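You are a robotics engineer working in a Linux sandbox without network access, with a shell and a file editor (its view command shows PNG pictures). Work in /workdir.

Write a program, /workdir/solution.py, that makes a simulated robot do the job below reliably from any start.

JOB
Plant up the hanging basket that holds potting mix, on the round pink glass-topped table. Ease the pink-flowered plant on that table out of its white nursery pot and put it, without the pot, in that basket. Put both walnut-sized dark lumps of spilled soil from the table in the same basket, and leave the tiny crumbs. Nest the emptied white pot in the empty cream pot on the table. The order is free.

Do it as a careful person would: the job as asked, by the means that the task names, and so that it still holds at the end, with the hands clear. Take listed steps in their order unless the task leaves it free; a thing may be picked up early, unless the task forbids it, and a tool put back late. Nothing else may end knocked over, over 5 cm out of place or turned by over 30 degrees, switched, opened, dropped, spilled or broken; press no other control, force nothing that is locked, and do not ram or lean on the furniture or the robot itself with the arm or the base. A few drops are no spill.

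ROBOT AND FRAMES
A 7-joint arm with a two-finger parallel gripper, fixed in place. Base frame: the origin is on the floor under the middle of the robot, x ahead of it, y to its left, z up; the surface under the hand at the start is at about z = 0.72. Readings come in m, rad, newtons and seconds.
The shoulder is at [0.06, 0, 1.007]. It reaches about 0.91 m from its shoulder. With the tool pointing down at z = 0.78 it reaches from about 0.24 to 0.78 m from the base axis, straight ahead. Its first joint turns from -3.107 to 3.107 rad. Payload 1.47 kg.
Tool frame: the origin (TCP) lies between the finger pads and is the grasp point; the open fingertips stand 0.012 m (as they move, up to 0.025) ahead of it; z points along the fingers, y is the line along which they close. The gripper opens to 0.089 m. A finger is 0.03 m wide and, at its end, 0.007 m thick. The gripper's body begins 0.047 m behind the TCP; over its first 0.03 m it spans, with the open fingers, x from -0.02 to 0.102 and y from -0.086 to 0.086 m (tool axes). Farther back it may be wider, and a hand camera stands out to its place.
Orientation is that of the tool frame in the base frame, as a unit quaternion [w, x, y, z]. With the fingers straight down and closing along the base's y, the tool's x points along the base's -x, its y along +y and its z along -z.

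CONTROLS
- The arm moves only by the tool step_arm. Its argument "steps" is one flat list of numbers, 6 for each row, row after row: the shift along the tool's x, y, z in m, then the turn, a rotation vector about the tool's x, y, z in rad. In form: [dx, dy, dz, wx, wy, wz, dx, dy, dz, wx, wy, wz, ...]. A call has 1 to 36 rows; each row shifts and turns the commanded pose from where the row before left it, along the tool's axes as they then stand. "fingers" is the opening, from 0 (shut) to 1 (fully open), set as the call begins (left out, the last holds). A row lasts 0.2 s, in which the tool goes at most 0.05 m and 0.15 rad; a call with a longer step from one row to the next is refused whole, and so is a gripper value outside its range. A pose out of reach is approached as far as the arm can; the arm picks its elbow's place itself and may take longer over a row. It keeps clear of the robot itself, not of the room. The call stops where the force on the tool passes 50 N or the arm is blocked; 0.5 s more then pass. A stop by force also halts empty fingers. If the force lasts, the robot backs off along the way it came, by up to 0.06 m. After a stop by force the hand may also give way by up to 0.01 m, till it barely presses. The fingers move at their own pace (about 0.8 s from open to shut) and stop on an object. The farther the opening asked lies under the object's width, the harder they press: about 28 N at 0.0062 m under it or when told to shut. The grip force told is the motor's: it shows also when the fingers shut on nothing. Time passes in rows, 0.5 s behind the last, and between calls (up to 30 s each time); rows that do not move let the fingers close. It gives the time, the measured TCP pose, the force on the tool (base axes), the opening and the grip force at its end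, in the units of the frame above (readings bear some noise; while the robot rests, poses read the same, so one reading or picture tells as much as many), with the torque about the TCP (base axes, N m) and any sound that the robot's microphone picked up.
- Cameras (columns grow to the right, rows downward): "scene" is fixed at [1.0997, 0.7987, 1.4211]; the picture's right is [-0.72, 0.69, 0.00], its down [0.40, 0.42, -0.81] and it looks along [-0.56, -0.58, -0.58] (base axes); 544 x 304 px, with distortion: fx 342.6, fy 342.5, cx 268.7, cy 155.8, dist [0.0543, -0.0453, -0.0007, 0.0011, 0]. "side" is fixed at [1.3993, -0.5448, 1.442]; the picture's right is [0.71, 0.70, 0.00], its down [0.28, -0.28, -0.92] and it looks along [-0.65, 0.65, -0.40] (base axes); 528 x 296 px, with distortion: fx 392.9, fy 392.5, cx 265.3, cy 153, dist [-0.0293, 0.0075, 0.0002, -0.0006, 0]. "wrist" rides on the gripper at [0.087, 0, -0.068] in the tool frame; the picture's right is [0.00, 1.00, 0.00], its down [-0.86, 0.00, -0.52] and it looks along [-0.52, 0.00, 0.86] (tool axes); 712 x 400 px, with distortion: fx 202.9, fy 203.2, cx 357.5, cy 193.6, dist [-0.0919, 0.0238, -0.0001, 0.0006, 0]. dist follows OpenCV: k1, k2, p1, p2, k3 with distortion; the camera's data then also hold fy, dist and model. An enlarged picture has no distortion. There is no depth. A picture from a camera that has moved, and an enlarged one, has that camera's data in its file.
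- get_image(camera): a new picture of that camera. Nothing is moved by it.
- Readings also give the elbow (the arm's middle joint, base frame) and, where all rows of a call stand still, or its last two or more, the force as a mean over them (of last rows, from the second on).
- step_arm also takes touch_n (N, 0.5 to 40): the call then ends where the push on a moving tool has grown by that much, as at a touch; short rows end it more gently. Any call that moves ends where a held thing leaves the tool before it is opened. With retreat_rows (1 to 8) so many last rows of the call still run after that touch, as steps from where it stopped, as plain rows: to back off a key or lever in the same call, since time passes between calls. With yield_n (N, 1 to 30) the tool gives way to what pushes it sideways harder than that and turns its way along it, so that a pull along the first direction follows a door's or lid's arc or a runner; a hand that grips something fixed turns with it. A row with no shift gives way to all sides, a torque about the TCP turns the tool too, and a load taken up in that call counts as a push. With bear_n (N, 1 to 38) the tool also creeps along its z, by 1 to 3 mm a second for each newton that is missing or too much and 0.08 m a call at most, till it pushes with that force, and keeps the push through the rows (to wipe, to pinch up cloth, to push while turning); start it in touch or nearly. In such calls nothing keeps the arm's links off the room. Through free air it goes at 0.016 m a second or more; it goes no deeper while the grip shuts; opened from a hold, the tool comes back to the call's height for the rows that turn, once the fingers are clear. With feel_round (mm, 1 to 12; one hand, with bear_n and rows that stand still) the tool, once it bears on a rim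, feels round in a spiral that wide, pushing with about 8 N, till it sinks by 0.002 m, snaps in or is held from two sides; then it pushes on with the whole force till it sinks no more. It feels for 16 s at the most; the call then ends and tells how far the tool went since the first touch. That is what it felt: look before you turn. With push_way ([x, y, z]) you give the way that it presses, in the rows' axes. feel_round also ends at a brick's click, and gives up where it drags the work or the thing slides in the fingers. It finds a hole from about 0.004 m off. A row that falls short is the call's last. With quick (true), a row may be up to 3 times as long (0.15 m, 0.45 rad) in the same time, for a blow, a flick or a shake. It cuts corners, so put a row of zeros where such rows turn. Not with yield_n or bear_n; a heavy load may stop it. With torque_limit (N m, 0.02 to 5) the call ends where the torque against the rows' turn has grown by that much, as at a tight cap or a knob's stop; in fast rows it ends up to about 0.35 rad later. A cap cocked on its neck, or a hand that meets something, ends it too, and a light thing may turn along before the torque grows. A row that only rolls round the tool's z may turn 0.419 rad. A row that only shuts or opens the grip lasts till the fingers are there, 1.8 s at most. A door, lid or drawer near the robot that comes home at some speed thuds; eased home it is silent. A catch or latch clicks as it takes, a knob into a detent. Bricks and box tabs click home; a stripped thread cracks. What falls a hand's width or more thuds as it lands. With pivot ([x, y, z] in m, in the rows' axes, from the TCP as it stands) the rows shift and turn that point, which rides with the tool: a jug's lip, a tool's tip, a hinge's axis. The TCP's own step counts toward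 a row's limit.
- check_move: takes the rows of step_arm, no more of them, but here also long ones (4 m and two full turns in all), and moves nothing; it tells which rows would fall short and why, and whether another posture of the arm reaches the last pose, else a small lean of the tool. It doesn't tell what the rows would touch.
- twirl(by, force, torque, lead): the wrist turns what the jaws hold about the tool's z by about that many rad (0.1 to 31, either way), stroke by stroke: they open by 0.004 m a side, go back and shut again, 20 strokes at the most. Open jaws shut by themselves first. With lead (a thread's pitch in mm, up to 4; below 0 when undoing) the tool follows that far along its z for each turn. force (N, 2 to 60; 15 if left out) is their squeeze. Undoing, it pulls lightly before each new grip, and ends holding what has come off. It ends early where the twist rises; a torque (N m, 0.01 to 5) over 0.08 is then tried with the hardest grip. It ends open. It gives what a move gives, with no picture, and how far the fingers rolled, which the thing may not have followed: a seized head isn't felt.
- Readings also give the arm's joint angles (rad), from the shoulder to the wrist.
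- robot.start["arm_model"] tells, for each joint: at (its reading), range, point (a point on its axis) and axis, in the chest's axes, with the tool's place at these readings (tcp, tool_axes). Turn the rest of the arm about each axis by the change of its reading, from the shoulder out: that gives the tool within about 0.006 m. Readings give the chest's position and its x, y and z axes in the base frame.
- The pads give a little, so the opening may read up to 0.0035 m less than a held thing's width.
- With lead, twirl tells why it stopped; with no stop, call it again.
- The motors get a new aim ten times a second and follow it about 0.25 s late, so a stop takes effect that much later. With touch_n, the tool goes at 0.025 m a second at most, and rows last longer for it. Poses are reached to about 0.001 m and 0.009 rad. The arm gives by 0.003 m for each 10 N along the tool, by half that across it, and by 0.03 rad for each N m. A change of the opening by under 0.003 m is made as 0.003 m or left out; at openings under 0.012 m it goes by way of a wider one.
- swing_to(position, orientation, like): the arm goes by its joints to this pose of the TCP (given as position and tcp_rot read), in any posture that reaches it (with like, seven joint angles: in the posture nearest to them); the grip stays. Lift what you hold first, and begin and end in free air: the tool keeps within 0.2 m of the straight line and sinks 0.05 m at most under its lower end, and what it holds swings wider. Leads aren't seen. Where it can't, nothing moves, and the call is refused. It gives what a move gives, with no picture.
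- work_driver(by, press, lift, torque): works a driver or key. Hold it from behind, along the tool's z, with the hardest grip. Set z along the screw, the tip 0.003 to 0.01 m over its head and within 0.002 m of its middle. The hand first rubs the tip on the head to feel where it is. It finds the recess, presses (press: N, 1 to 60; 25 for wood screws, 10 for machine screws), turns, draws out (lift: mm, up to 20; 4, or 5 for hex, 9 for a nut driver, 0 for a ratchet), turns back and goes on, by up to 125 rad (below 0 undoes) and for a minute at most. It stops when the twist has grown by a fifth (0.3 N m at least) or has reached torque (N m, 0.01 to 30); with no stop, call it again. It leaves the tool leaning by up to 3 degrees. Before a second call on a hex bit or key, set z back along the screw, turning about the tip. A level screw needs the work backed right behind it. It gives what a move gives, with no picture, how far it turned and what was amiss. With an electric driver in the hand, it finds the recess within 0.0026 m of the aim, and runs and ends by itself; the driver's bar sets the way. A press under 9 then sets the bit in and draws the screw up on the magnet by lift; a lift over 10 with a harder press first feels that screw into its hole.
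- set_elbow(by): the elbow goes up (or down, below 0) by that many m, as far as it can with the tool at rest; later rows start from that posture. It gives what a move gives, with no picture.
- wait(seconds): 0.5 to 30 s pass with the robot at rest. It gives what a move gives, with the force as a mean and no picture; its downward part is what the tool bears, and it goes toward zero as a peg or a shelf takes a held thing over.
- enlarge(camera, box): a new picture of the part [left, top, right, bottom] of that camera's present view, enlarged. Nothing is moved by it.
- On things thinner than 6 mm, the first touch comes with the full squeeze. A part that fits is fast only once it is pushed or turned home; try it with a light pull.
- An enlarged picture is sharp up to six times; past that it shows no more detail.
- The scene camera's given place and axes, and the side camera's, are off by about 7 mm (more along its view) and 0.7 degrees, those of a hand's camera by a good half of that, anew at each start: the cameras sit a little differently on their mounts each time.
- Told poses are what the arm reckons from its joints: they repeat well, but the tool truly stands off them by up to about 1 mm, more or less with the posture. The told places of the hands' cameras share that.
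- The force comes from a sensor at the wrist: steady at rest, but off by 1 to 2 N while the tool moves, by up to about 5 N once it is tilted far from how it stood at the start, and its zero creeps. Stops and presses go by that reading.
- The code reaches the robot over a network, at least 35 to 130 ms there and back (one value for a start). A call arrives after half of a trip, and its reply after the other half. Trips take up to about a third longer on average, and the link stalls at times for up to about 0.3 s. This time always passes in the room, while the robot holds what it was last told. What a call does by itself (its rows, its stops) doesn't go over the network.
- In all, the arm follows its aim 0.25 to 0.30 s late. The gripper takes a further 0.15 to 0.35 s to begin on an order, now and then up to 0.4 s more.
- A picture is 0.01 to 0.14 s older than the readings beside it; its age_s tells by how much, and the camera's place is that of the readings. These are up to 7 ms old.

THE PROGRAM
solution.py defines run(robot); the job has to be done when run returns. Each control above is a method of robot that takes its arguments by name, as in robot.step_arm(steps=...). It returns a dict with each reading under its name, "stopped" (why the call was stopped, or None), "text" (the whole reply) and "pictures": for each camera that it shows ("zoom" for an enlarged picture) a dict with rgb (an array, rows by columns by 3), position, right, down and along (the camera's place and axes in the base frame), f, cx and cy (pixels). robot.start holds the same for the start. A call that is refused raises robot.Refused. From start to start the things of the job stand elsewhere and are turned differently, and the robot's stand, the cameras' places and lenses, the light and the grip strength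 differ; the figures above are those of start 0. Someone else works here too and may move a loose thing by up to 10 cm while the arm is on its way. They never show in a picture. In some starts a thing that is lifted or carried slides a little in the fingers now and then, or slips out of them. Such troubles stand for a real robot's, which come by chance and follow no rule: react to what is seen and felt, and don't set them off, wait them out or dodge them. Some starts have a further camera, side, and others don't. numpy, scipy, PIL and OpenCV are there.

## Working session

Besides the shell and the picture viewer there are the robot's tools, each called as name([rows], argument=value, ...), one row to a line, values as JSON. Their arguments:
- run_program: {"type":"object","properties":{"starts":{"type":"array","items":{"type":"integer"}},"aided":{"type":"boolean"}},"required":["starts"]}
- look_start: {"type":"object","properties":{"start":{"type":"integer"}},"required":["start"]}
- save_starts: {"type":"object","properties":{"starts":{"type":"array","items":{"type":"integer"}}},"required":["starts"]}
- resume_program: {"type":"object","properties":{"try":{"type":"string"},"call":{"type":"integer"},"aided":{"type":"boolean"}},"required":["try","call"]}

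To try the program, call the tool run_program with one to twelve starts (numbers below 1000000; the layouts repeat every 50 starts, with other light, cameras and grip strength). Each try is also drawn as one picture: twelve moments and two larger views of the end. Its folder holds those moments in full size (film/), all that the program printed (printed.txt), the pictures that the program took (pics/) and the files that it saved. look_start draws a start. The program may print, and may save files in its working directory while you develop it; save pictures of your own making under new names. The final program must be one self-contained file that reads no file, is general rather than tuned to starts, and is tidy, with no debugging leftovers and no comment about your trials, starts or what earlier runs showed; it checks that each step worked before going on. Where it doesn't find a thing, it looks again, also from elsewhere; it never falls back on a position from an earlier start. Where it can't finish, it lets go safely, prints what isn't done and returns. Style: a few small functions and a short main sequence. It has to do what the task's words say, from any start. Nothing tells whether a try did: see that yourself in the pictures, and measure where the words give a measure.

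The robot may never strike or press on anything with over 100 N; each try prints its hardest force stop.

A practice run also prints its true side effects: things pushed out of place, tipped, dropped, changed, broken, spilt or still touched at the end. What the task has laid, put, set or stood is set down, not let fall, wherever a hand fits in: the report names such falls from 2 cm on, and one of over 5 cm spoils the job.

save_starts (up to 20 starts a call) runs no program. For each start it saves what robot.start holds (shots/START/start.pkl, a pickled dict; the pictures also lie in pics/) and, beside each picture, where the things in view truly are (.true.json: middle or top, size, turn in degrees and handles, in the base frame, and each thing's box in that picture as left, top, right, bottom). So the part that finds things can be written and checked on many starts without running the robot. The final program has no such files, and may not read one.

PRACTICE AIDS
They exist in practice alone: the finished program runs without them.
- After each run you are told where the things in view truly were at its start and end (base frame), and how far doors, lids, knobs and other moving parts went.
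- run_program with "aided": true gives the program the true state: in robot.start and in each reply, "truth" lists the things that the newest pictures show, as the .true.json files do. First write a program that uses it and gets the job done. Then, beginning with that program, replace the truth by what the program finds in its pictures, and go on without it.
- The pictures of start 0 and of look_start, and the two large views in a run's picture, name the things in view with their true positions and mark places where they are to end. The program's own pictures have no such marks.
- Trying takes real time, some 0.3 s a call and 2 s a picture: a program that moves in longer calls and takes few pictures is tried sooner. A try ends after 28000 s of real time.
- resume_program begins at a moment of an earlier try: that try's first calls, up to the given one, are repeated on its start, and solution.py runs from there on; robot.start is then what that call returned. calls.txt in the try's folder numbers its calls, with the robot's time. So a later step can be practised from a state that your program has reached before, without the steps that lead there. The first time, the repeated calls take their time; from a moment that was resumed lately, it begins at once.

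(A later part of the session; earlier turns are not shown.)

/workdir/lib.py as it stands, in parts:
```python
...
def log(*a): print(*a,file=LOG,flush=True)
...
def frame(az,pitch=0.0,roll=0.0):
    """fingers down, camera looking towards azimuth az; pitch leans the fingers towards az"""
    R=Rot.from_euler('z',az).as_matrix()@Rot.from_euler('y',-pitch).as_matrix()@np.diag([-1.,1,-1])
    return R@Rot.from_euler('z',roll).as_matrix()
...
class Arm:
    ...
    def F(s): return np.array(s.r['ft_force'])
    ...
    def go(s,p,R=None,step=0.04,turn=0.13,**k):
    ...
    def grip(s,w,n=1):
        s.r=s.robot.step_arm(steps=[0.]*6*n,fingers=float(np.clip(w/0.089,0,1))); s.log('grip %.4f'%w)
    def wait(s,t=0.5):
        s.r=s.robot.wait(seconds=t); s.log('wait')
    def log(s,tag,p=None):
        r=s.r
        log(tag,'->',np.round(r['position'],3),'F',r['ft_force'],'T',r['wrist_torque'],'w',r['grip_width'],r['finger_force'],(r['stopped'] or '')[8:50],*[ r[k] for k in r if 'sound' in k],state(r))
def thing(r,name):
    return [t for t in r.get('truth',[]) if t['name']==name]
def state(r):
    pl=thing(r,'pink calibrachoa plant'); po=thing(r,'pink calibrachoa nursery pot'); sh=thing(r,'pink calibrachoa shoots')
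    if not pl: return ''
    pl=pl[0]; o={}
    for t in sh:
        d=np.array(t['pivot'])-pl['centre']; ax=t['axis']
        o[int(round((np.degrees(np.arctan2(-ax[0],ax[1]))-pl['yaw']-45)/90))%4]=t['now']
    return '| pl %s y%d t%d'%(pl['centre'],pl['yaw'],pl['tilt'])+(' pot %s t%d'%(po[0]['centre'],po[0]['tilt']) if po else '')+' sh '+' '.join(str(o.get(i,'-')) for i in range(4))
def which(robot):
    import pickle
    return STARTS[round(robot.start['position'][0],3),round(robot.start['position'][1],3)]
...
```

```bash
cd /workdir && cat e5.py; cat e6.py; python3 -c "
import numpy as np
np.set_printoptions(linewidth=220,precision=3,suppress=True)
for s in (0,32,24):
    d=np.load(f'runs/008_start{s}/probe.npy'); print(d.shape); print(d[:3])
"; cat runs/010_start0/printed.txt; cat runs/009_start*/printed.txt
```

```text
def run(robot):
    a=Arm(robot); a.log=lambda *x:None
    k={0:0,32:1,24:2,44:3}[which(robot)]
    def pose():
        t=thing(a.r,'pink calibrachoa plant')[0]; y=np.radians(t['yaw']+45+90*k)
        return np.array(t['centre'][:2]),y
    def sh():
        s=state(a.r).split('sh ')[1].split(); return np.array([float(x) if x!='-' else 0 for x in s])
    P,y=pose()
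    off=np.pi/2 if k in (2,3) else -np.pi/2
    a.go([*P,1.1],frame(-1.5)); a.grip(0.0,5)
    out=[]
    for t in (0,-0.03,0.03,-0.06,0.06):
        z=1.015
        for rad in np.arange(-0.012,0.125,0.012):
            P,y=pose(); u=np.array([np.cos(y),np.sin(y)]); v=np.array([-u[1],u[0]])
            q=P+rad*u+t*v; R=frame([y-np.pi/2,y+np.pi/2,y+np.pi/2,y-np.pi/2][k])
            z=min(1.015,z+0.022)
            a.go([*q,max(z,a.p[2])],R); a.go([*q,z],R)
            s0=sh(); F0=a.F; P0=pose()[0]
            while z>0.90:
                z-=0.003; a.go([*q,z],R)
                d=sh()-s0
                if np.abs(d).max()>0.25 or a.F[2]-F0[2]>0.8 or np.linalg.norm(pose()[0]-P0)>0.0015: break
            out.append([t,rad,a.p[2]-0.025,*d,*(a.F-F0)])
            a.go([*q,min(1.015,z+0.022)],R)
        a.go([*q,1.03],R)
    np.save('probe.npy',out)
def run(robot):
    a=Arm(robot); k=which(robot)
    a.go([0.42,0.1,1.12],frame(-1.5))
    T={0:[(0.028,0.0,0,10,0.0),(0.0,0.035,90,10,0.0),(0.028,0.012,10,0,0.015),(0.0,0.035,90,10,0.01),(0.035,0.033,-45,0,0),(0.025,0.01,0,15,0.005),(0.0,0.033,100,20,0.0),(0.0,0.033,80,20,0.0)]}[k]
    for t in T: trial(a,*t)
(60, 10)
[[ 0.    -0.012  0.958  0.     0.    -0.1    0.    -0.4   -0.1    1.2  ]
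 [ 0.     0.     0.954  0.     0.     0.     0.     0.5   -1.     2.3  ]
 [ 0.     0.012  0.956  0.9    0.     0.     0.    -0.1   -0.2    0.   ]]
(60, 10)
[[ 0.    -0.012  0.953  1.2    0.     0.     0.    -0.3   -1.2    2.6  ]
 [ 0.     0.     0.957  0.     0.     0.6    0.     0.    -0.5    1.7  ]
 [ 0.     0.012  0.954  0.     0.    -0.3    0.    -0.2   -0.3    3.4  ]]
(60, 10)
[[ 0.    -0.012  0.957  0.3    0.     0.     0.    -0.2    0.    -0.1  ]
 [ 0.     0.     0.954  0.     0.    -0.2    0.     0.2    0.8    4.1  ]
 [ 0.     0.012  0.958  0.     0.    -0.2    0.     0.     0.6    2.8  ]]
x 0.028 y 0.000 ang 0 p 10 in 0.000| z 0.920 Fm 4.6 sh 12.8 0.2 0.2 0.2| w 0.090 [(0.0871, 0.0), (0.0697, 0.0), (0.056, 0.001)] w 0.000 Fz -0.3 rise 0.000
x 0.000 y 0.035 ang 90 p 10 in 0.000| z 0.911 Fm 4.0 sh 0.7 11.9 0.8 0.5| w 0.060 [(0.0472, 0.001), (0.0092, 0.004), (0.0, 0.007)] w 0.000 Fz 1.8 rise 0.005
x 0.028 y 0.012 ang 10 p 0 in 0.015| z 0.935 Fm 3.3 sh 8.9 2.8 0.8 0.5| w 0.089 [(0.0877, 0.001), (0.0877, 0.012), (0.0877, 0.022)] w 0.088 Fz -3.7 rise 0.021
x 0.000 y 0.035 ang 90 p 10 in 0.010| z 0.923 Fm 4.2 sh 1.3 3.2 2.0 0.5| w 0.000 [(0.0, 0.01), (0.0, -0.003), (0.0, -0.004)] w 0.000 Fz -0.1 rise -0.004
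x 0.035 y 0.033 ang -45 p 0 in 0.000| z 0.899 Fm 0.1 sh -11.3 -3.8 -0.8 -1.5| w 0.000 [(0.0, -0.005), (0.0, -0.005), (0.0, -0.005)] w 0.000 Fz -0.3 rise -0.005
x 0.025 y 0.010 ang 0 p 15 in 0.005| z 0.899 Fm 0.3 sh -20.6 -7.2 -0.8 -1.7| w 0.000 [(0.0, -0.005), (0.0, -0.005), (0.0, -0.005)] w 0.000 Fz -0.3 rise -0.005
x 0.000 y 0.033 ang 100 p 20 in 0.000| z 0.899 Fm 0.5 sh -18.3 -4.3 -0.8 -1.4| w 0.000 [(0.0, -0.007), (0.0, -0.007), (0.0, -0.007)] w 0.000 Fz -0.1 rise -0.007
x 0.000 y 0.033 ang 80 p 20 in 0.000| z 0.899 Fm 0.5 sh -26.2 -7.7 -1.6 -1.4| w 0.000 [(0.0, -0.005), (0.0, -0.005), (0.0, -0.005)] w 0.000 Fz -0.3 rise -0.005
x 0.028 y 0.000 ang 0 pitch 0 | z 0.925 Fmax 11.8 | w 0.090 f 17 -> w 0.085 f 0 Fz -0.2 rise 0.000 | pl [0.433, 0.149, 0.776] y-39 t0 pot [0.432, 0.15, 0.781] t0 sh 1.1 0.2 0.7 0.2
x 0.020 y 0.010 ang 0 pitch 10 | z 0.921 Fmax 10.6 | w 0.090 f 17 -> w 0.086 f 0 Fz -0.5 rise 0.000 | pl [0.433, 0.142, 0.776] y-32 t0 pot [0.431, 0.143, 0.781] t0 sh 1.3 1.5 1.2 0.3
x 0.012 y 0.010 ang 0 pitch 0 | z 0.941 Fmax 6.9 | w 0.085 f 18 -> w 0.082 f 0 Fz -0.3 rise 0.000 | pl [0.439, 0.135, 0.776] y-25 t0 pot [0.437, 0.137, 0.781] t0 sh -0.4 1.5 -0.1 0.3
x 0.035 y 0.010 ang 0 pitch -10 | z 0.937 Fmax 7.3 | w 0.090 f 16 -> w 0.086 f 0 Fz 0.3 rise 0.000 | pl [0.44, 0.134, 0.776] y-24 t0 pot [0.438, 0.136, 0.781] t0 sh 12.5 1.4 1.3 0.4
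x 0.000 y 0.035 ang 90 pitch 0 | z 0.917 Fmax 1.0 | w 0.082 f 16 -> w 0.079 f 0 Fz 0.1 rise 0.000 | pl [0.416, 0.158, 0.776] y-42 t0 pot [0.414, 0.158, 0.781] t0 sh 0.2 12.8 1.6 0.2
x 0.000 y -0.025 ang -90 pitch 0 | z 0.925 Fmax 7.2 | w 0.010 f 1 -> w 0.009 f 0 Fz -1.0 rise 0.000 | pl [0.409, 0.185, 0.776] y-35 t0 pot [0.409, 0.183, 0.781] t0 sh 0.3 0.7 1.2 0.7
x -0.015 y 0.000 ang 180 pitch 0 | z 0.949 Fmax 6.1 | w 0.008 f 0 -> w 0.008 f 0 Fz 0.3 rise 0.000 | pl [0.422, 0.226, 0.776] y-40 t0 pot [0.42, 0.225, 0.781] t0 sh -0.4 -2.0 1.3 -0.1
x 0.030 y 0.035 ang 135 pitch 0 | z 0.937 Fmax 10.3 | w 0.088 f 16 -> w 0.085 f 0 Fz -0.4 rise 0.000 | pl [0.419, 0.225, 0.776] y-39 t0 pot [0.42, 0.224, 0.781] t0 sh 0.3 1.3 0.8 0.1
x 0.035 y 0.033 ang -45 pitch 0 | z 0.921 Fmax 10.9 | w 0.090 f 17 -> w 0.085 f 0 Fz -0.3 rise 0.000 | pl [0.402, 0.159, 0.776] y-48 t0 pot [0.402, 0.159, 0.781] t0 sh 2.9 6.0 0.4 0.2
x 0.030 y -0.030 ang 45 pitch 0 | z 0.937 Fmax 8.8 | w 0.090 f 17 -> w 0.086 f 0 Fz -0.5 rise 0.000 | pl [0.428, 0.13, 0.776] y-49 t0 pot [0.427, 0.132, 0.781] t0 sh 0.9 0.1 0.6 1.1
x 0.050 y -0.045 ang 90 pitch 0 | z 0.937 Fmax 11.7 | w 0.008 f 3 -> w 0.007 f 0 Fz 0.1 rise 0.000 | pl [0.401, 0.165, 0.776] y-80 t0 pot [0.4, 0.163, 0.781] t0 sh 1.2 0.7 0.8 0.4
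x 0.030 y -0.045 ang 90 pitch 0 | z 0.965 Fmax 7.8 | w 0.008 f 0 -> w 0.008 f 0 Fz -0.5 rise 0.000 | pl [0.405, 0.177, 0.776] y-45 t0 pot [0.404, 0.175, 0.781] t0 sh -0.3 0.4 0.8 0.7
```

```bash
cd /workdir
cat > trial2.py <<'E'
def plant_pose(a):
    t=thing(a.r,'pink calibrachoa plant')
    if t: return np.array(t[0]['centre'][:2]),np.radians(t[0]['yaw']+45),t[0]['centre'][2],t[0]['tilt']
def follow(a,pts,R,step,**k):
    P=[a.p]
    for p in pts:
        p0=P[-1]; n=max(1,int(np.ceil(np.linalg.norm(p-p0)/step)))
        P+=[p0+(p-p0)*(i+1)/n for i in range(n)]
    rows=[np.r_[a.R.T@(q-p),0,0,0] for p,q in zip(P,P[1:])]
    for i in range(0,len(rows),36):
        a.r=a.robot.step_arm(steps=[float(v) for r in rows[i:i+36] for v in r],**k); a.log('follow')
        if a.r['stopped']: break
def shs(a): return ' '.join(str(int(round(float(x)))) if x!='-' else x for x in state(a.r).split('sh ')[1].split())
def trial(a,x,y,ang,pitch,xin=0.0,zend=0.90,flip=False,fmax=3,lift=0.025):
    P,yaw,z0,t0=plant_pose(a)
    if t0>8 or abs(z0-0.776)>0.006: print('toppled'); return False
    Rz=Rot.from_euler('z',yaw).as_matrix(); ez=np.array([0,0,1.])
    u=Rz@np.array([np.cos(np.radians(ang)),np.sin(np.radians(ang)),0])
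    pr=np.radians(pitch)
    zt=-np.cos(pr)*ez+np.sin(pr)*u; yt=np.cos(pr)*u+np.sin(pr)*ez
    s=-1 if flip else 1
    R=np.column_stack([np.cross(s*yt,zt),s*yt,zt])
    tip=np.r_[P,0]+Rz@[x,y,0]
    tcp=lambda z: tip+[0,0,z]+0.0445*yt-0.012*zt-u*xin*np.clip((0.945-z)/0.015,0,1)
    log('TRIAL',x,y,ang,pitch,xin)
    a.go(tcp(1.03),R,fingers=1.0); a.go(tcp(0.978),R)
    F0=a.F
    follow(a,[tcp(0.945),tcp(0.93),tcp(zend)],R,0.002,touch_n=fmax)
    z=(a.p-0.0445*yt+0.012*zt)[2]; F=a.F-F0; s1=shs(a)
    a.grip(0.0,1); ws=a.r['grip_width']; p=a.p; s2=shs(a)
    a.go(a.p+[0,0,lift],R,step=0.005); a.wait(1)
    w=a.r['grip_width']; Q,y2,z2,t2=plant_pose(a); res='%.3f/%dN rise %d t%d sh %s'%(w,a.r['finger_force'],(z2-0.776)*1000,t2,shs(a))
    if z2>0.785:
        for d in (0.0045,0.0015):
            a.grip(w-d,1); f=a.r['finger_force']; a.wait(1); z2=plant_pose(a)[2]; res+=' %dN:%d'%(f,(z2-0.776)*1000)
            if z2<0.785: break
    if z2>0.785: a.go(p,R,step=0.005,touch_n=3)
    a.grip(0.089,1); a.go(a.p-zt*0.04+[0,0,0.04],R,step=0.01)
    Q,y2,_,_=plant_pose(a)
    print('%d %d a%d p%d in%d| z %.3f F %.1f sh %s| w %.3f sh %s| %s| mv %d %d'%(x*1e3,y*1e3,ang,pitch,xin*1e3,z,F[2],s1,ws,s2,res,np.linalg.norm(Q-P)*1e3,np.degrees(y2-yaw)))
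    return True
E
cat > e8.py <<'E'
def run(robot):
    a=Arm(robot); k=which(robot)
    a.go([0.42,0.1,1.12],frame(-1.5))
    T={0:[(0.028,0.008,15,0,0.01),(0.028,0.008,15,10,0.01),(0.028,0.008,15,20,0.01),(0.028,0.008,15,10,0.0),(0.028,0.008,15,20,0.0),(0.028,0.008,15,30,0.0)],
       32:[(0.028,0.0,25,0,0.01),(0.028,0.0,25,10,0.01),(0.028,0.0,25,20,0.0),(0.03,-0.01,35,10,0.0),(0.03,-0.01,35,20,0.0),(0.028,0.012,5,15,0.005)]}[k]
    for t in T:
        if not trial(a,*t): break
E
cat lib.py trial2.py e8.py > solution.py
```

```text
(no output)
```

run_program(starts=[0,32], aided=true)

```text
start 0: the program ran to its end; ended at 92 s after 49 calls; force stops 0; side effects: none; picture: runs/012_start0/film.png
truly, at the start (base frame, m): pink calibrachoa plant middle [0.413, 0.158, 0.776], turned -45.0 degrees; planted hanging basket middle [0.679, 0.379, 0.798], turned -35.0 degrees; soil clod middle [0.441, -0.01, 0.736], turned 29.0 degrees; soil clod middle [0.57, 0.038, 0.732], turned -29.0 degrees; pink calibrachoa nursery pot middle [0.413, 0.158, 0.781], turned -165.0 degrees; spare nursery pot middle [0.707, 0.057, 0.781], turned -45.0 degrees; plant label middle [0.417, 0.374, 0.89], turned 51.0 degrees; plant food jar lid middle [0.395, 0.393, 0.88], turned -39.0 degrees; pink calibrachoa shoots middle [0.412, 0.221, 0.901], turned to 0.2 degrees (shut 0.0, open -50.0); plant food jar middle [0.395, 0.393, 0.803], turned -39.0 degrees; pink calibrachoa shoots middle [0.343, 0.167, 0.874], turned to 0.2 degrees (shut 0.0, open -50.0); pink calibrachoa shoots middle [0.473, 0.154, 0.904], turned to 0.1 degrees (shut 0.0, open -50.0); pink calibrachoa shoots middle [0.419, 0.096, 0.896], turned to 0.1 degrees (shut 0.0, open -50.0);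 basket hanger hook middle [0.481, 0.474, 0.723], turned 15.0 degrees
truly, at the end (base frame, m): pink calibrachoa plant middle [0.376, 0.076, 0.776], turned -35.0 degrees; planted hanging basket middle [0.679, 0.379, 0.798], turned -35.0 degrees; soil clod middle [0.441, -0.01, 0.736], turned 29.0 degrees; soil clod middle [0.57, 0.038, 0.732], turned -29.0 degrees; pink calibrachoa nursery pot middle [0.374, 0.077, 0.781], turned -158.0 degrees; spare nursery pot middle [0.707, 0.057, 0.781], turned -45.0 degrees; pink calibrachoa shoots middle [0.438, 0.083, 0.903], turned to 1.3 degrees (shut 0.0, open -50.0); pink calibrachoa shoots middle [0.363, 0.139, 0.901], turned to 0.6 degrees (shut 0.0, open -50.0); pink calibrachoa shoots middle [0.393, 0.016, 0.895], turned to 0.5 degrees (shut 0.0, open -50.0); pink calibrachoa shoots middle [0.305, 0.072, 0.873], turned to 0.9 degrees (shut 0.0, open -50.0); plant label middle [0.417, 0.374, 0.89], turned 51.0 degrees; plant food jar lid middle [0.395, 0.393, 0.88], turned -39.0 degrees; soil crumb middle [0.382, 0.219, 0.725], turned -45.0 degrees; soil crumb middle [0.322, 0.209, 0.724], turned -45.0 degrees; soil crumb middle [0.326, 0.242, 0.724], turned -45.0 degrees; soil crumb middle [0.336, 0.272, 0.725], turned -45.0 degrees
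truly, parts that move: pink calibrachoa shoots turns from 0 (shut) to -50 (open) degrees: 0.2 at the start, 0.2 to 0.2 on the way, 0.2 at the end; pink calibrachoa shoots turns from 0 (shut) to -50 (open) degrees: 0.2 at the start, 0.2 to 0.2 on the way, 0.2 at the end; pink calibrachoa shoots turns from 0 (shut) to -50 (open) degrees: 0.1 at the start, 0.1 to 6.6 on the way, 6.6 at the end; pink calibrachoa shoots turns from 0 (shut) to -50 (open) degrees: 0.1 at the start, 0.1 to 0.1 on the way, 0.1 at the end; pink calibrachoa shoots turns from 0 (shut) to -50 (open) degrees: -0.1 at the start, -0.1 to 0.1 on the way, 0.1 at the end; pink calibrachoa shoots turns from 0 (shut) to -50 (open) degrees: 0.5 at the start, 0.5 to 0.5 on the way, 0.5 at the end; pink calibrachoa shoots turns from 0 (shut) to -50 (open) degrees: 0.6 at the start, 0.6 to 0.6 on the way, 0.6 at the end; pink calibrachoa shoots turns from 0 (shut) to -50 (open) degrees: 0.9 at the start, 0.9 to 0.9 on the way, 0.9 at the end
28 8 a15 p0 in10| z 0.955 F -0.2 sh 7 0 0 0| w 0.033 sh 0 0 1 1| 0.000/21N rise 0 t0 sh 0 0 1 1| mv 93 4
28 8 a15 p10 in10| z 0.966 F 1.8 sh 0 0 1 1| w 0.000 sh 11 0 1 1| 0.000/22N rise 0 t0 sh 1 0 1 1| mv 4 6
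28 8 a15 p20 in10| z 0.953 F 1.4 sh 8 0 1 1| w 0.000 sh 16 0 1 1| 0.000/21N rise 0 t0 sh 1 0 1 1| mv 0 0
28 8 a15 p10 in0| z 0.957 F -0.4 sh 6 0 1 1| w 0.000 sh 16 0 1 1| 0.000/21N rise 0 t0 sh 10 0 1 1| mv 1 0
28 8 a15 p20 in0| z 0.958 F 0.3 sh 6 1 1 0| w 0.000 sh 11 1 1 0| 0.000/23N rise 0 t0 sh 1 1 1 0| mv 0 0
28 8 a15 p30 in0| z 0.955 F 1.1 sh 7 1 1 0| w 0.000 sh 8 1 1 0| 0.000/22N rise 0 t0 sh 1 1 1 0| mv 0 0

start 32: the program ran to its end; ended at 94 s after 49 calls; force stops 0; side effects: none; picture: runs/012_start32/film.png
truly, at the start (base frame, m): pink calibrachoa plant middle [0.413, 0.158, 0.776], turned -45.0 degrees; planted hanging basket middle [0.679, 0.379, 0.798], turned -35.0 degrees; soil clod middle [0.461, -0.002, 0.736], turned 84.0 degrees; soil clod middle [0.616, -0.016, 0.732], turned -16.0 degrees; pink calibrachoa nursery pot middle [0.413, 0.158, 0.781], turned -165.0 degrees; spare nursery pot middle [0.707, 0.057, 0.781], turned -45.0 degrees; pink calibrachoa shoots middle [0.412, 0.221, 0.901], turned to 0.2 degrees (shut 0.0, open -50.0); plant label middle [0.417, 0.374, 0.89], turned 51.0 degrees; pink calibrachoa shoots middle [0.473, 0.154, 0.904], turned to 0.1 degrees (shut 0.0, open -50.0); pink calibrachoa shoots middle [0.343, 0.167, 0.874], turned to 0.2 degrees (shut 0.0, open -50.0); plant food jar lid middle [0.395, 0.393, 0.88], turned -39.0 degrees; pink calibrachoa shoots middle [0.419, 0.096, 0.896], turned to 0.1 degrees (shut 0.0, open -50.0); plant food jar middle [0.395, 0.393, 0.803], turned -39.0 degrees
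truly, at the end (base frame, m): pink calibrachoa plant middle [0.429, 0.168, 0.776], turned 10.0 degrees; planted hanging basket middle [0.679, 0.379, 0.798], turned -35.0 degrees; soil clod middle [0.461, -0.002, 0.736], turned 84.0 degrees; soil clod middle [0.616, -0.016, 0.732], turned -16.0 degrees; pink calibrachoa nursery pot middle [0.428, 0.168, 0.781], turned -124.0 degrees; spare nursery pot middle [0.707, 0.057, 0.781], turned -45.0 degrees; pink calibrachoa shoots middle [0.468, 0.216, 0.903], turned to 1.3 degrees (shut 0.0, open -50.0); pink calibrachoa shoots middle [0.377, 0.204, 0.901], turned to 0.3 degrees (shut 0.0, open -50.0); pink calibrachoa shoots middle [0.483, 0.137, 0.895], turned to 0.9 degrees (shut 0.0, open -50.0); pink calibrachoa shoots middle [0.381, 0.116, 0.873], turned to 0.5 degrees (shut 0.0, open -50.0); plant label middle [0.417, 0.374, 0.89], turned 51.0 degrees; plant food jar lid middle [0.395, 0.393, 0.88], turned -39.0 degrees; plant food jar middle [0.395, 0.393, 0.803], turned -39.0 degrees; soil crumb middle [0.336, 0.272, 0.725], turned -45.0 degrees; soil crumb middle [0.339, 0.305, 0.724], turned -45.0 degrees; basket hanger cord middle [0.498, 0.392, 0.723]
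truly, parts that move: pink calibrachoa shoots turns from 0 (shut) to -50 (open) degrees: 0.2 at the start, 0.2 to 0.2 on the way, 0.2 at the end; pink calibrachoa shoots turns from 0 (shut) to -50 (open) degrees: 0.1 at the start, 0.1 to 8.5 on the way, 8.5 at the end; pink calibrachoa shoots turns from 0 (shut) to -50 (open) degrees: 0.2 at the start, 0.2 to 0.2 on the way, 0.2 at the end; pink calibrachoa shoots turns from 0 (shut) to -50 (open) degrees: 0.1 at the start, 0.1 to 0.2 on the way, 0.2 at the end; pink calibrachoa shoots turns from 0 (shut) to -50 (open) degrees: -0.2 at the start, -0.4 to -0.2 on the way, -0.4 at the end; pink calibrachoa shoots turns from 0 (shut) to -50 (open) degrees: 0.3 at the start, 0.3 to 0.3 on the way, 0.3 at the end; pink calibrachoa shoots turns from 0 (shut) to -50 (open) degrees: 0.2 at the start, 0.2 to 0.2 on the way, 0.2 at the end; pink calibrachoa shoots turns from 0 (shut) to -50 (open) degrees: 0.3 at the start, 0.3 to 0.3 on the way, 0.3 at the end
28 0 a25 p0 in10| z 0.958 F 0.1 sh 5 0 0 0| w 0.062 sh 8 0 0 0| 0.004/3N rise 0 t0 sh 0 0 0 0| mv 2 2
28 0 a25 p10 in10| z 0.958 F 0.4 sh 5 0 0 0| w 0.000 sh 17 0 0 0| 0.000/19N rise 0 t0 sh 1 0 0 0| mv 6 9
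28 0 a25 p20 in0| z 0.956 F 1.3 sh 6 0 0 0| w 0.000 sh 13 0 0 0| 0.000/22N rise 0 t0 sh 1 0 0 0| mv 3 5
30 -10 a35 p10 in0| z 0.959 F 0.6 sh 2 0 0 0| w 0.000 sh 17 0 0 1| 0.000/21N rise 0 t0 sh 1 0 0 1| mv 4 13
30 -10 a35 p20 in0| z 0.958 F 1.3 sh 3 0 0 1| w 0.000 sh 9 0 0 1| 0.000/21N rise 0 t0 sh 1 0 0 1| mv 16 25
28 12 a5 p15 in5| z 0.954 F 0.5 sh 6 0 0 1| w 0.000 sh 17 0 0 1| 0.000/23N rise 0 t0 sh 1 0 0 1| mv 0 0
```

```bash
cd /workdir && head -20 runs/012_start0/log.txt | cut -c1-260; head -12 runs/012_start0/calls.txt | cut -c1-200
```

```text
go -> [0.42  0.099 1.119] F [0.1, -0.2, 0.2] T [0.03, 0.01, 0.0] w 0.0887 0.2  | pl [0.413, 0.158, 0.776] y-45 t0 pot [0.413, 0.158, 0.781] t0 sh 0.1 0.2 0.2 0.1
TRIAL 0.028 0.008 15 0 0.01
go -> [0.484 0.178 1.042] F [0.4, 0.5, -0.1] T [-0.07, 0.05, 0.0] w 0.0887 0.0  | pl [0.413, 0.158, 0.776] y-45 t0 pot [0.413, 0.158, 0.781] t0 sh 0.1 0.2 0.2 0.1
go -> [0.484 0.177 0.99 ] F [0.0, 0.1, 0.5] T [-0.03, 0.0, 0.0] w 0.0887 0.0  | pl [0.413, 0.158, 0.776] y-45 t0 pot [0.413, 0.158, 0.781] t0 sh 0.1 0.2 0.2 0.1
follow -> [0.484 0.177 0.967] F [0.0, -0.3, 0.3] T [0.03, 0.02, 0.0] w 0.0887 0.1 in row 14: the force on the tool changed b | pl [0.413, 0.158, 0.776] y-45 t0 pot [0.413, 0.158, 0.781] t0 sh 6.6 0.2 0.2 0.1
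grip 0.0000 -> [0.484 0.178 0.967] F [0.0, 0.0, -0.2] T [-0.01, 0.0, 0.0] w 0.0331 2.3 in row 1: the held thing left the tool; th | pl [0.371, 0.075, 0.776] y-40 t0 pot [0.372, 0.077, 0.781] t0 sh -0.1 0.5 0.9 0.6
go -> [0.484 0.178 0.992] F [0.0, -0.5, -0.2] T [0.06, 0.0, 0.0] w 0.0 21.8  | pl [0.371, 0.075, 0.776] y-41 t0 pot [0.373, 0.077, 0.781] t0 sh -0.1 0.5 0.9 0.6
wait -> [0.484 0.178 0.992] F [0.0, -0.5, -0.1] T [0.06, 0.01, 0.0] w 0.0 21.4  | pl [0.371, 0.075, 0.776] y-41 t0 pot [0.373, 0.077, 0.781] t0 sh -0.1 0.5 0.9 0.6
grip 0.0890 -> [0.484 0.178 0.992] F [0.1, -0.3, -0.1] T [0.04, 0.02, 0.0] w 0.0887 0.1  | pl [0.371, 0.075, 0.776] y-41 t0 pot [0.373, 0.077, 0.781] t0 sh -0.1 0.5 0.9 0.6
go -> [0.483 0.178 1.073] F [-0.1, -0.2, -0.1] T [0.03, -0.02, 0.01] w 0.0887 0.1  | pl [0.371, 0.075, 0.776] y-41 t0 pot [0.373, 0.077, 0.781] t0 sh -0.1 0.5 0.9 0.6
TRIAL 0.028 0.008 15 10 0.01
go -> [0.438 0.099 1.049] F [-0.1, 0.1, -0.1] T [-0.02, -0.02, -0.01] w 0.0887 0.1  | pl [0.371, 0.075, 0.776] y-41 t0 pot [0.373, 0.077, 0.781] t0 sh -0.1 0.5 0.9 0.6
go -> [0.439 0.098 0.997] F [0.1, -0.2, -0.5] T [0.01, 0.01, 0.0] w 0.0887 0.1  | pl [0.371, 0.075, 0.776] y-41 t0 pot [0.373, 0.077, 0.781] t0 sh -0.1 0.5 0.9 0.6
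follow -> [0.438 0.099 0.986] F [0.3, 0.2, 1.3] T [-0.03, 0.05, 0.0] w 0.0887 0.8 in row 9: the force on the tool changed by | pl [0.371, 0.075, 0.776] y-41 t0 pot [0.373, 0.077, 0.781] t0 sh 0.1 0.5 0.9 0.6
grip 0.0000 -> [0.438 0.099 0.985] F [0.1, 0.1, 0.0] T [0.0, 0.04, 0.0] w 0.0 22.4  | pl [0.375, 0.076, 0.776] y-34 t0 pot [0.374, 0.077, 0.781] t0 sh 11.0 0.4 0.9 0.8
go -> [0.438 0.099 1.011] F [0.3, -0.2, -0.4] T [0.03, 0.05, 0.01] w 0.0 23.4  | pl [0.375, 0.076, 0.776] y-34 t0 pot [0.374, 0.077, 0.781] t0 sh 1.4 0.4 0.9 0.8
wait -> [0.438 0.099 1.011] F [0.4, -0.1, -0.3] T [0.01, 0.06, 0.01] w 0.0 22.7  | pl [0.375, 0.076, 0.776] y-34 t0 pot [0.374, 0.077, 0.781] t0 sh 1.4 0.4 0.9 0.8
grip 0.0890 -> [0.438 0.099 1.011] F [0.3, -0.1, -0.3] T [0.01, 0.04, 0.01] w 0.0887 0.1  | pl [0.375, 0.076, 0.776] y-34 t0 pot [0.374, 0.077, 0.781] t0 sh 1.4 0.4 0.9 0.8
go -> [0.432 0.096 1.09 ] F [0.5, 0.4, -0.4] T [-0.06, 0.06, 0.0] w 0.0887 0.1  | pl [0.375, 0.076, 0.776] y-34 t0 pot [0.374, 0.077, 0.781] t0 sh 1.4 0.4 0.9 0.8
TRIAL 0.028 0.008 15 20 0.01
1 3.2 s step_arm
2 4.6 s step_arm
3 5.7 s step_arm
4 9.1 s step_arm
5 10.6 s step_arm
6 12.5 s step_arm
7 14.1 s wait
8 15.9 s step_arm
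9 18.4 s step_arm
10 19.7 s step_arm
11 20.8 s step_arm
12 23.2 s step_arm
```

```bash
cd /workdir && python3 -c "
import numpy as np
for s,k in ((0,0),(32,1),(24,2)):
    d=np.load(f'runs/008_start{s}/probe.npy'); print('shoot',k,' r:',' '.join('%6d'%round(x*1000) for x in d[:12,1]))
    for t in (0.06,0.03,0,-0.03,-0.06):
        e=d[np.isclose(d[:,0],t)]
        print('t %5.2f     '%t,' '.join('%4d/%s'%(round(r[2]*1000),'abcd'[int(np.abs(r[3:7]).argmax())] if np.abs(r[3:7]).max()>0.15 else '?') for r in e))
"; ls pics v | head -60
```

```text
shoot 0  r:    -12      0     12     24     36     48     60     72     84     96    108    120
t  0.06       958/b  965/b  970/b  969/b  959/b  944/b  930/a  934/a  932/a  894/a  877/?  872/a
t  0.03       957/b  961/b  965/b  966/b  958/a  965/a  972/a  972/a  975/a  957/a  926/a  919/a
t  0.00       958/?  954/?  956/a  959/a  966/a  969/a  970/a  970/a  970/?  958/a  931/a  907/a
t -0.03       940/d  940/?  949/a  952/a  955/a  957/a  955/a  955/a  954/a  936/a  910/a  892/a
t -0.06       943/?  944/d  945/d  946/d  946/d  950/d  945/d  941/a  939/a  921/?  892/a  878/a
shoot 1  r:    -12      0     12     24     36     48     60     72     84     96    108    120
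t  0.06       949/?  953/?  958/?  958/?  955/c  943/c  937/b  937/b  935/b  934/b  933/b  904/b
t  0.03       955/c  959/c  958/?  956/c  951/c  954/b  953/b  954/b  951/b  943/?  935/b  920/b
t  0.00       953/a  956/c  954/c  950/b  964/b  970/b  965/b  958/b  951/b  940/b  932/b  923/b
t -0.03       961/a  966/a  968/a  960/a  962/b  970/b  967/b  959/b  949/b  939/b  925/b  893/b
t -0.06       959/a  966/?  972/a  974/a  969/a  942/b  940/b  927/b  906/b  875/?  872/?  873/?
shoot 2  r:    -12      0     12     24     36     48     60     72     84     96    108    120
t  0.06       946/?  944/?  943/?  941/?  939/d  933/d  922/d  911/c  914/c  912/c  904/c  891/c
t  0.03       947/a  942/?  941/d  940/c  946/c  946/?  941/c  936/c  930/c  922/c  911/c  900/c
t  0.00       957/a  954/c  958/c  960/?  960/?  958/c  954/c  948/c  939/c  928/c  917/c  905/c
t -0.03       971/b  966/b  958/b  956/c  958/?  959/c  958/?  952/c  944/c  932/?  921/c  910/c
t -0.06       972/b  967/?  960/b  951/b  944/b  942/c  942/c  942/c  940/c  933/c  925/c  913/c
pics:

v:
a.png
b.png
```

```bash
cd /workdir && python3 - <<'E'
s=open('trial2.py').read()
s=s.replace("follow(a,[tcp(0.945),tcp(0.93),tcp(zend)],R,0.002,touch_n=fmax)","follow(a,[tcp(0.945)],R,0.002,touch_n=12)\n    if a.r['stopped']: print('stuck',end=' ')\n    else: follow(a,[tcp(0.93),tcp(zend)],R,0.002,touch_n=fmax)")
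s=s.replace("fmax=3,","fmax=5,")
open('trial2.py','w').write(s)
E
cat lib.py trial2.py e8.py > solution.py
```

```text
(no output)
```

run_program(starts=[0,32], aided=true)

```text
start 0: the program ran to its end; ended at 133 s after 57 calls; force stops 0; side effects: soil clod on the floor; picture: runs/013_start0/film.png
truly, at the start (base frame, m): pink calibrachoa plant middle [0.413, 0.158, 0.776], turned -45.0 degrees; planted hanging basket middle [0.679, 0.379, 0.798], turned -35.0 degrees; soil clod middle [0.441, -0.01, 0.736], turned 29.0 degrees; soil clod middle [0.57, 0.038, 0.732], turned -29.0 degrees; pink calibrachoa nursery pot middle [0.413, 0.158, 0.781], turned -165.0 degrees; spare nursery pot middle [0.707, 0.057, 0.781], turned -45.0 degrees; plant label middle [0.417, 0.374, 0.89], turned 51.0 degrees; plant food jar lid middle [0.395, 0.393, 0.88], turned -39.0 degrees; pink calibrachoa shoots middle [0.412, 0.221, 0.901], turned to 0.2 degrees (shut 0.0, open -50.0); plant food jar middle [0.395, 0.393, 0.803], turned -39.0 degrees; pink calibrachoa shoots middle [0.343, 0.167, 0.874], turned to 0.2 degrees (shut 0.0, open -50.0); pink calibrachoa shoots middle [0.473, 0.154, 0.904], turned to 0.1 degrees (shut 0.0, open -50.0); pink calibrachoa shoots middle [0.419, 0.096, 0.896], turned to 0.1 degrees (shut 0.0, open -50.0); basket hanger hook middle [0.481, 0.474, 0.723], turned 15.0 degrees
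truly, at the end (base frame, m): pink calibrachoa plant middle [0.544, -0.02, 0.776], turned -12.0 degrees; planted hanging basket middle [0.679, 0.379, 0.798], turned -35.0 degrees; soil clod middle [-0.083, -0.898, 0.012], turned -59.0 degrees; soil clod middle [0.58, 0.053, 0.732], turned -11.0 degrees; pink calibrachoa nursery pot middle [0.543, -0.018, 0.781], turned -158.0 degrees; spare nursery pot middle [0.707, 0.057, 0.781], turned -45.0 degrees; pink calibrachoa shoots middle [0.598, 0.01, 0.903], turned to 1.4 degrees (shut 0.0, open -50.0); pink calibrachoa shoots middle [0.508, 0.033, 0.9], turned to 1.3 degrees (shut 0.0, open -50.0); pink calibrachoa shoots middle [0.582, -0.07, 0.895], turned to 0.5 degrees (shut 0.0, open -50.0); pink calibrachoa shoots middle [0.48, -0.051, 0.873], turned to 0.6 degrees (shut 0.0, open -50.0); plant label middle [0.417, 0.374, 0.89], turned 51.0 degrees; soil crumb middle [0.382, 0.219, 0.725], turned -45.0 degrees; soil crumb middle [0.341, 0.168, 0.725], turned -45.0 degrees; plant food jar lid middle [0.395, 0.393, 0.88], turned -39.0 degrees
truly, parts that move: pink calibrachoa shoots turns from 0 (shut) to -50 (open) degrees: 0.2 at the start, 0.2 to 0.8 on the way, 0.8 at the end; pink calibrachoa shoots turns from 0 (shut) to -50 (open) degrees: 0.2 at the start, 0.2 to 0.2 on the way, 0.2 at the end; pink calibrachoa shoots turns from 0 (shut) to -50 (open) degrees: 0.1 at the start, 0.1 to 10.9 on the way, 10.5 at the end; pink calibrachoa shoots turns from 0 (shut) to -50 (open) degrees: 0.1 at the start, 0.1 to 0.2 on the way, 0.2 at the end; pink calibrachoa shoots turns from 0 (shut) to -50 (open) degrees: 1.4 at the start, 1.4 to 1.4 on the way, 1.4 at the end; pink calibrachoa shoots turns from 0 (shut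) to -50 (open) degrees: 2.8 at the start, 2.8 to 2.8 on the way, 2.8 at the end; pink calibrachoa shoots turns from 0 (shut) to -50 (open) degrees: 0.2 at the start, 0.2 to 0.2 on the way, 0.2 at the end; pink calibrachoa shoots turns from 0 (shut) to -50 (open) degrees: 0.2 at the start, 0.2 to 0.2 on the way, 0.2 at the end
28 8 a15 p0 in10| z 0.936 F 0.0 sh 10 1 0 0| w 0.089 sh 10 1 0 0| 0.000/22N rise 0 t0 sh 1 1 0 0| mv 69 27
28 8 a15 p10 in10| z 0.934 F 0.9 sh 11 1 0 0| w 0.089 sh 10 1 0 0| 0.000/22N rise 0 t0 sh 1 0 1 1| mv 99 28
28 8 a15 p20 in10| z 0.933 F 1.2 sh 10 2 3 0| w 0.087 sh 9 2 2 0| 0.000/23N rise 0 t0 sh 11 1 1 0| mv 11 9
28 8 a15 p10 in0| z 0.932 F 1.0 sh 14 1 1 0| w 0.088 sh 14 1 1 0| 0.000/22N rise 0 t0 sh 0 1 1 0| mv 71 28
28 8 a15 p20 in0| z 0.921 F 1.3 sh 17 3 1 0| w 0.000 sh 21 8 1 1| 0.000/22N rise 0 t0 sh 7 5 1 1| mv 17 -41
28 8 a15 p30 in0| z 0.926 F 0.7 sh 16 2 2 0| w 0.000 sh 20 1 0 0| 0.000/20N rise 0 t0 sh 20 1 0 0| mv 28 -18

start 32: the program ran to its end; ended at 114 s after 55 calls; force stops 0; side effects: none; picture: runs/013_start32/film.png
truly, at the start (base frame, m): pink calibrachoa plant middle [0.413, 0.158, 0.776], turned -45.0 degrees; planted hanging basket middle [0.679, 0.379, 0.798], turned -35.0 degrees; soil clod middle [0.461, -0.002, 0.736], turned 84.0 degrees; soil clod middle [0.616, -0.016, 0.732], turned -16.0 degrees; pink calibrachoa nursery pot middle [0.413, 0.158, 0.781], turned -165.0 degrees; spare nursery pot middle [0.707, 0.057, 0.781], turned -45.0 degrees; pink calibrachoa shoots middle [0.412, 0.221, 0.901], turned to 0.2 degrees (shut 0.0, open -50.0); plant label middle [0.417, 0.374, 0.89], turned 51.0 degrees; pink calibrachoa shoots middle [0.473, 0.154, 0.904], turned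 to 0.1 degrees (shut 0.0, open -50.0); pink calibrachoa shoots middle [0.343, 0.167, 0.874], turned to 0.2 degrees (shut 0.0, open -50.0); plant food jar lid middle [0.395, 0.393, 0.88], turned -39.0 degrees; pink calibrachoa shoots middle [0.419, 0.096, 0.896], turned to 0.1 degrees (shut 0.0, open -50.0); plant food jar middle [0.395, 0.393, 0.803], turned -39.0 degrees
truly, at the end (base frame, m): pink calibrachoa plant middle [0.364, 0.11, 0.776], turned 21.0 degrees; planted hanging basket middle [0.679, 0.379, 0.798], turned -35.0 degrees; soil clod middle [0.461, -0.002, 0.736], turned 84.0 degrees; soil clod middle [0.616, -0.016, 0.732], turned -16.0 degrees; pink calibrachoa nursery pot middle [0.364, 0.11, 0.781], turned -114.0 degrees; spare nursery pot middle [0.707, 0.057, 0.781], turned -45.0 degrees; pink calibrachoa shoots middle [0.392, 0.164, 0.903], turned to 0.9 degrees (shut 0.0, open -50.0); pink calibrachoa shoots middle [0.304, 0.135, 0.9], turned to 1.5 degrees (shut 0.0, open -50.0); pink calibrachoa shoots middle [0.423, 0.09, 0.895], turned to 0.8 degrees (shut 0.0, open -50.0); pink calibrachoa shoots middle [0.327, 0.048, 0.873], turned to 1.3 degrees (shut 0.0, open -50.0); plant label middle [0.417, 0.374, 0.89], turned 51.0 degrees; plant food jar lid middle [0.395, 0.393, 0.88], turned -39.0 degrees; soil crumb middle [0.382, 0.219, 0.725], turned -45.0 degrees; soil crumb middle [0.316, 0.188, 0.725], turned -128.0 degrees; soil crumb middle [0.322, 0.209, 0.724], turned -45.0 degrees; plant food jar middle [0.395, 0.393, 0.803], turned -39.0 degrees
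truly, parts that move: pink calibrachoa shoots turns from 0 (shut) to -50 (open) degrees: 0.2 at the start, 0.2 to 0.2 on the way, 0.2 at the end; pink calibrachoa shoots turns from 0 (shut) to -50 (open) degrees: 0.1 at the start, 0.1 to 12.7 on the way, 12.7 at the end; pink calibrachoa shoots turns from 0 (shut) to -50 (open) degrees: 0.2 at the start, 0.2 to 0.3 on the way, 0.3 at the end; pink calibrachoa shoots turns from 0 (shut) to -50 (open) degrees: 0.1 at the start, 0.1 to 0.2 on the way, 0.2 at the end; pink calibrachoa shoots turns from 0 (shut) to -50 (open) degrees: 12.3 at the start, 12.3 to 12.3 on the way, 12.3 at the end; pink calibrachoa shoots turns from 0 (shut) to -50 (open) degrees: 0.2 at the start, 0.2 to 0.2 on the way, 0.2 at the end; pink calibrachoa shoots turns from 0 (shut) to -50 (open) degrees: 0.1 at the start, 0.1 to 0.1 on the way, 0.1 at the end; pink calibrachoa shoots turns from 0 (shut) to -50 (open) degrees: 0.2 at the start, 0.2 to 0.2 on the way, 0.2 at the end
28 0 a25 p0 in10| z 0.947 F 4.0 sh 12 0 0 0| w 0.074 sh 13 0 0 0| 0.000/22N rise 0 t0 sh 0 0 0 0| mv 81 11
28 0 a25 p10 in10| z 0.945 F 4.8 sh 10 0 0 0| w 0.072 sh 11 1 0 0| 0.000/22N rise 0 t0 sh 21 1 1 0| mv 3 3
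28 0 a25 p20 in0| z 0.940 F 5.3 sh 12 1 1 0| w 0.000 sh 17 1 1 1| 0.000/20N rise 0 t0 sh 1 1 1 1| mv 0 6
30 -10 a35 p10 in0| z 0.947 F 5.9 sh 9 1 1 1| w 0.000 sh 20 1 1 1| 0.000/22N rise 0 t0 sh 12 1 1 1| mv 8 5
30 -10 a35 p20 in0| z 0.943 F 6.3 sh 9 1 1 0| w 0.000 sh 20 0 1 1| 0.000/19N rise 0 t0 sh 1 0 1 1| mv 2 10
28 12 a5 p15 in5| z 0.930 F 1.3 sh 11 4 1 1| w 0.088 sh 11 4 1 1| 0.000/22N rise 0 t0 sh 15 1 1 1| mv 44 29
```

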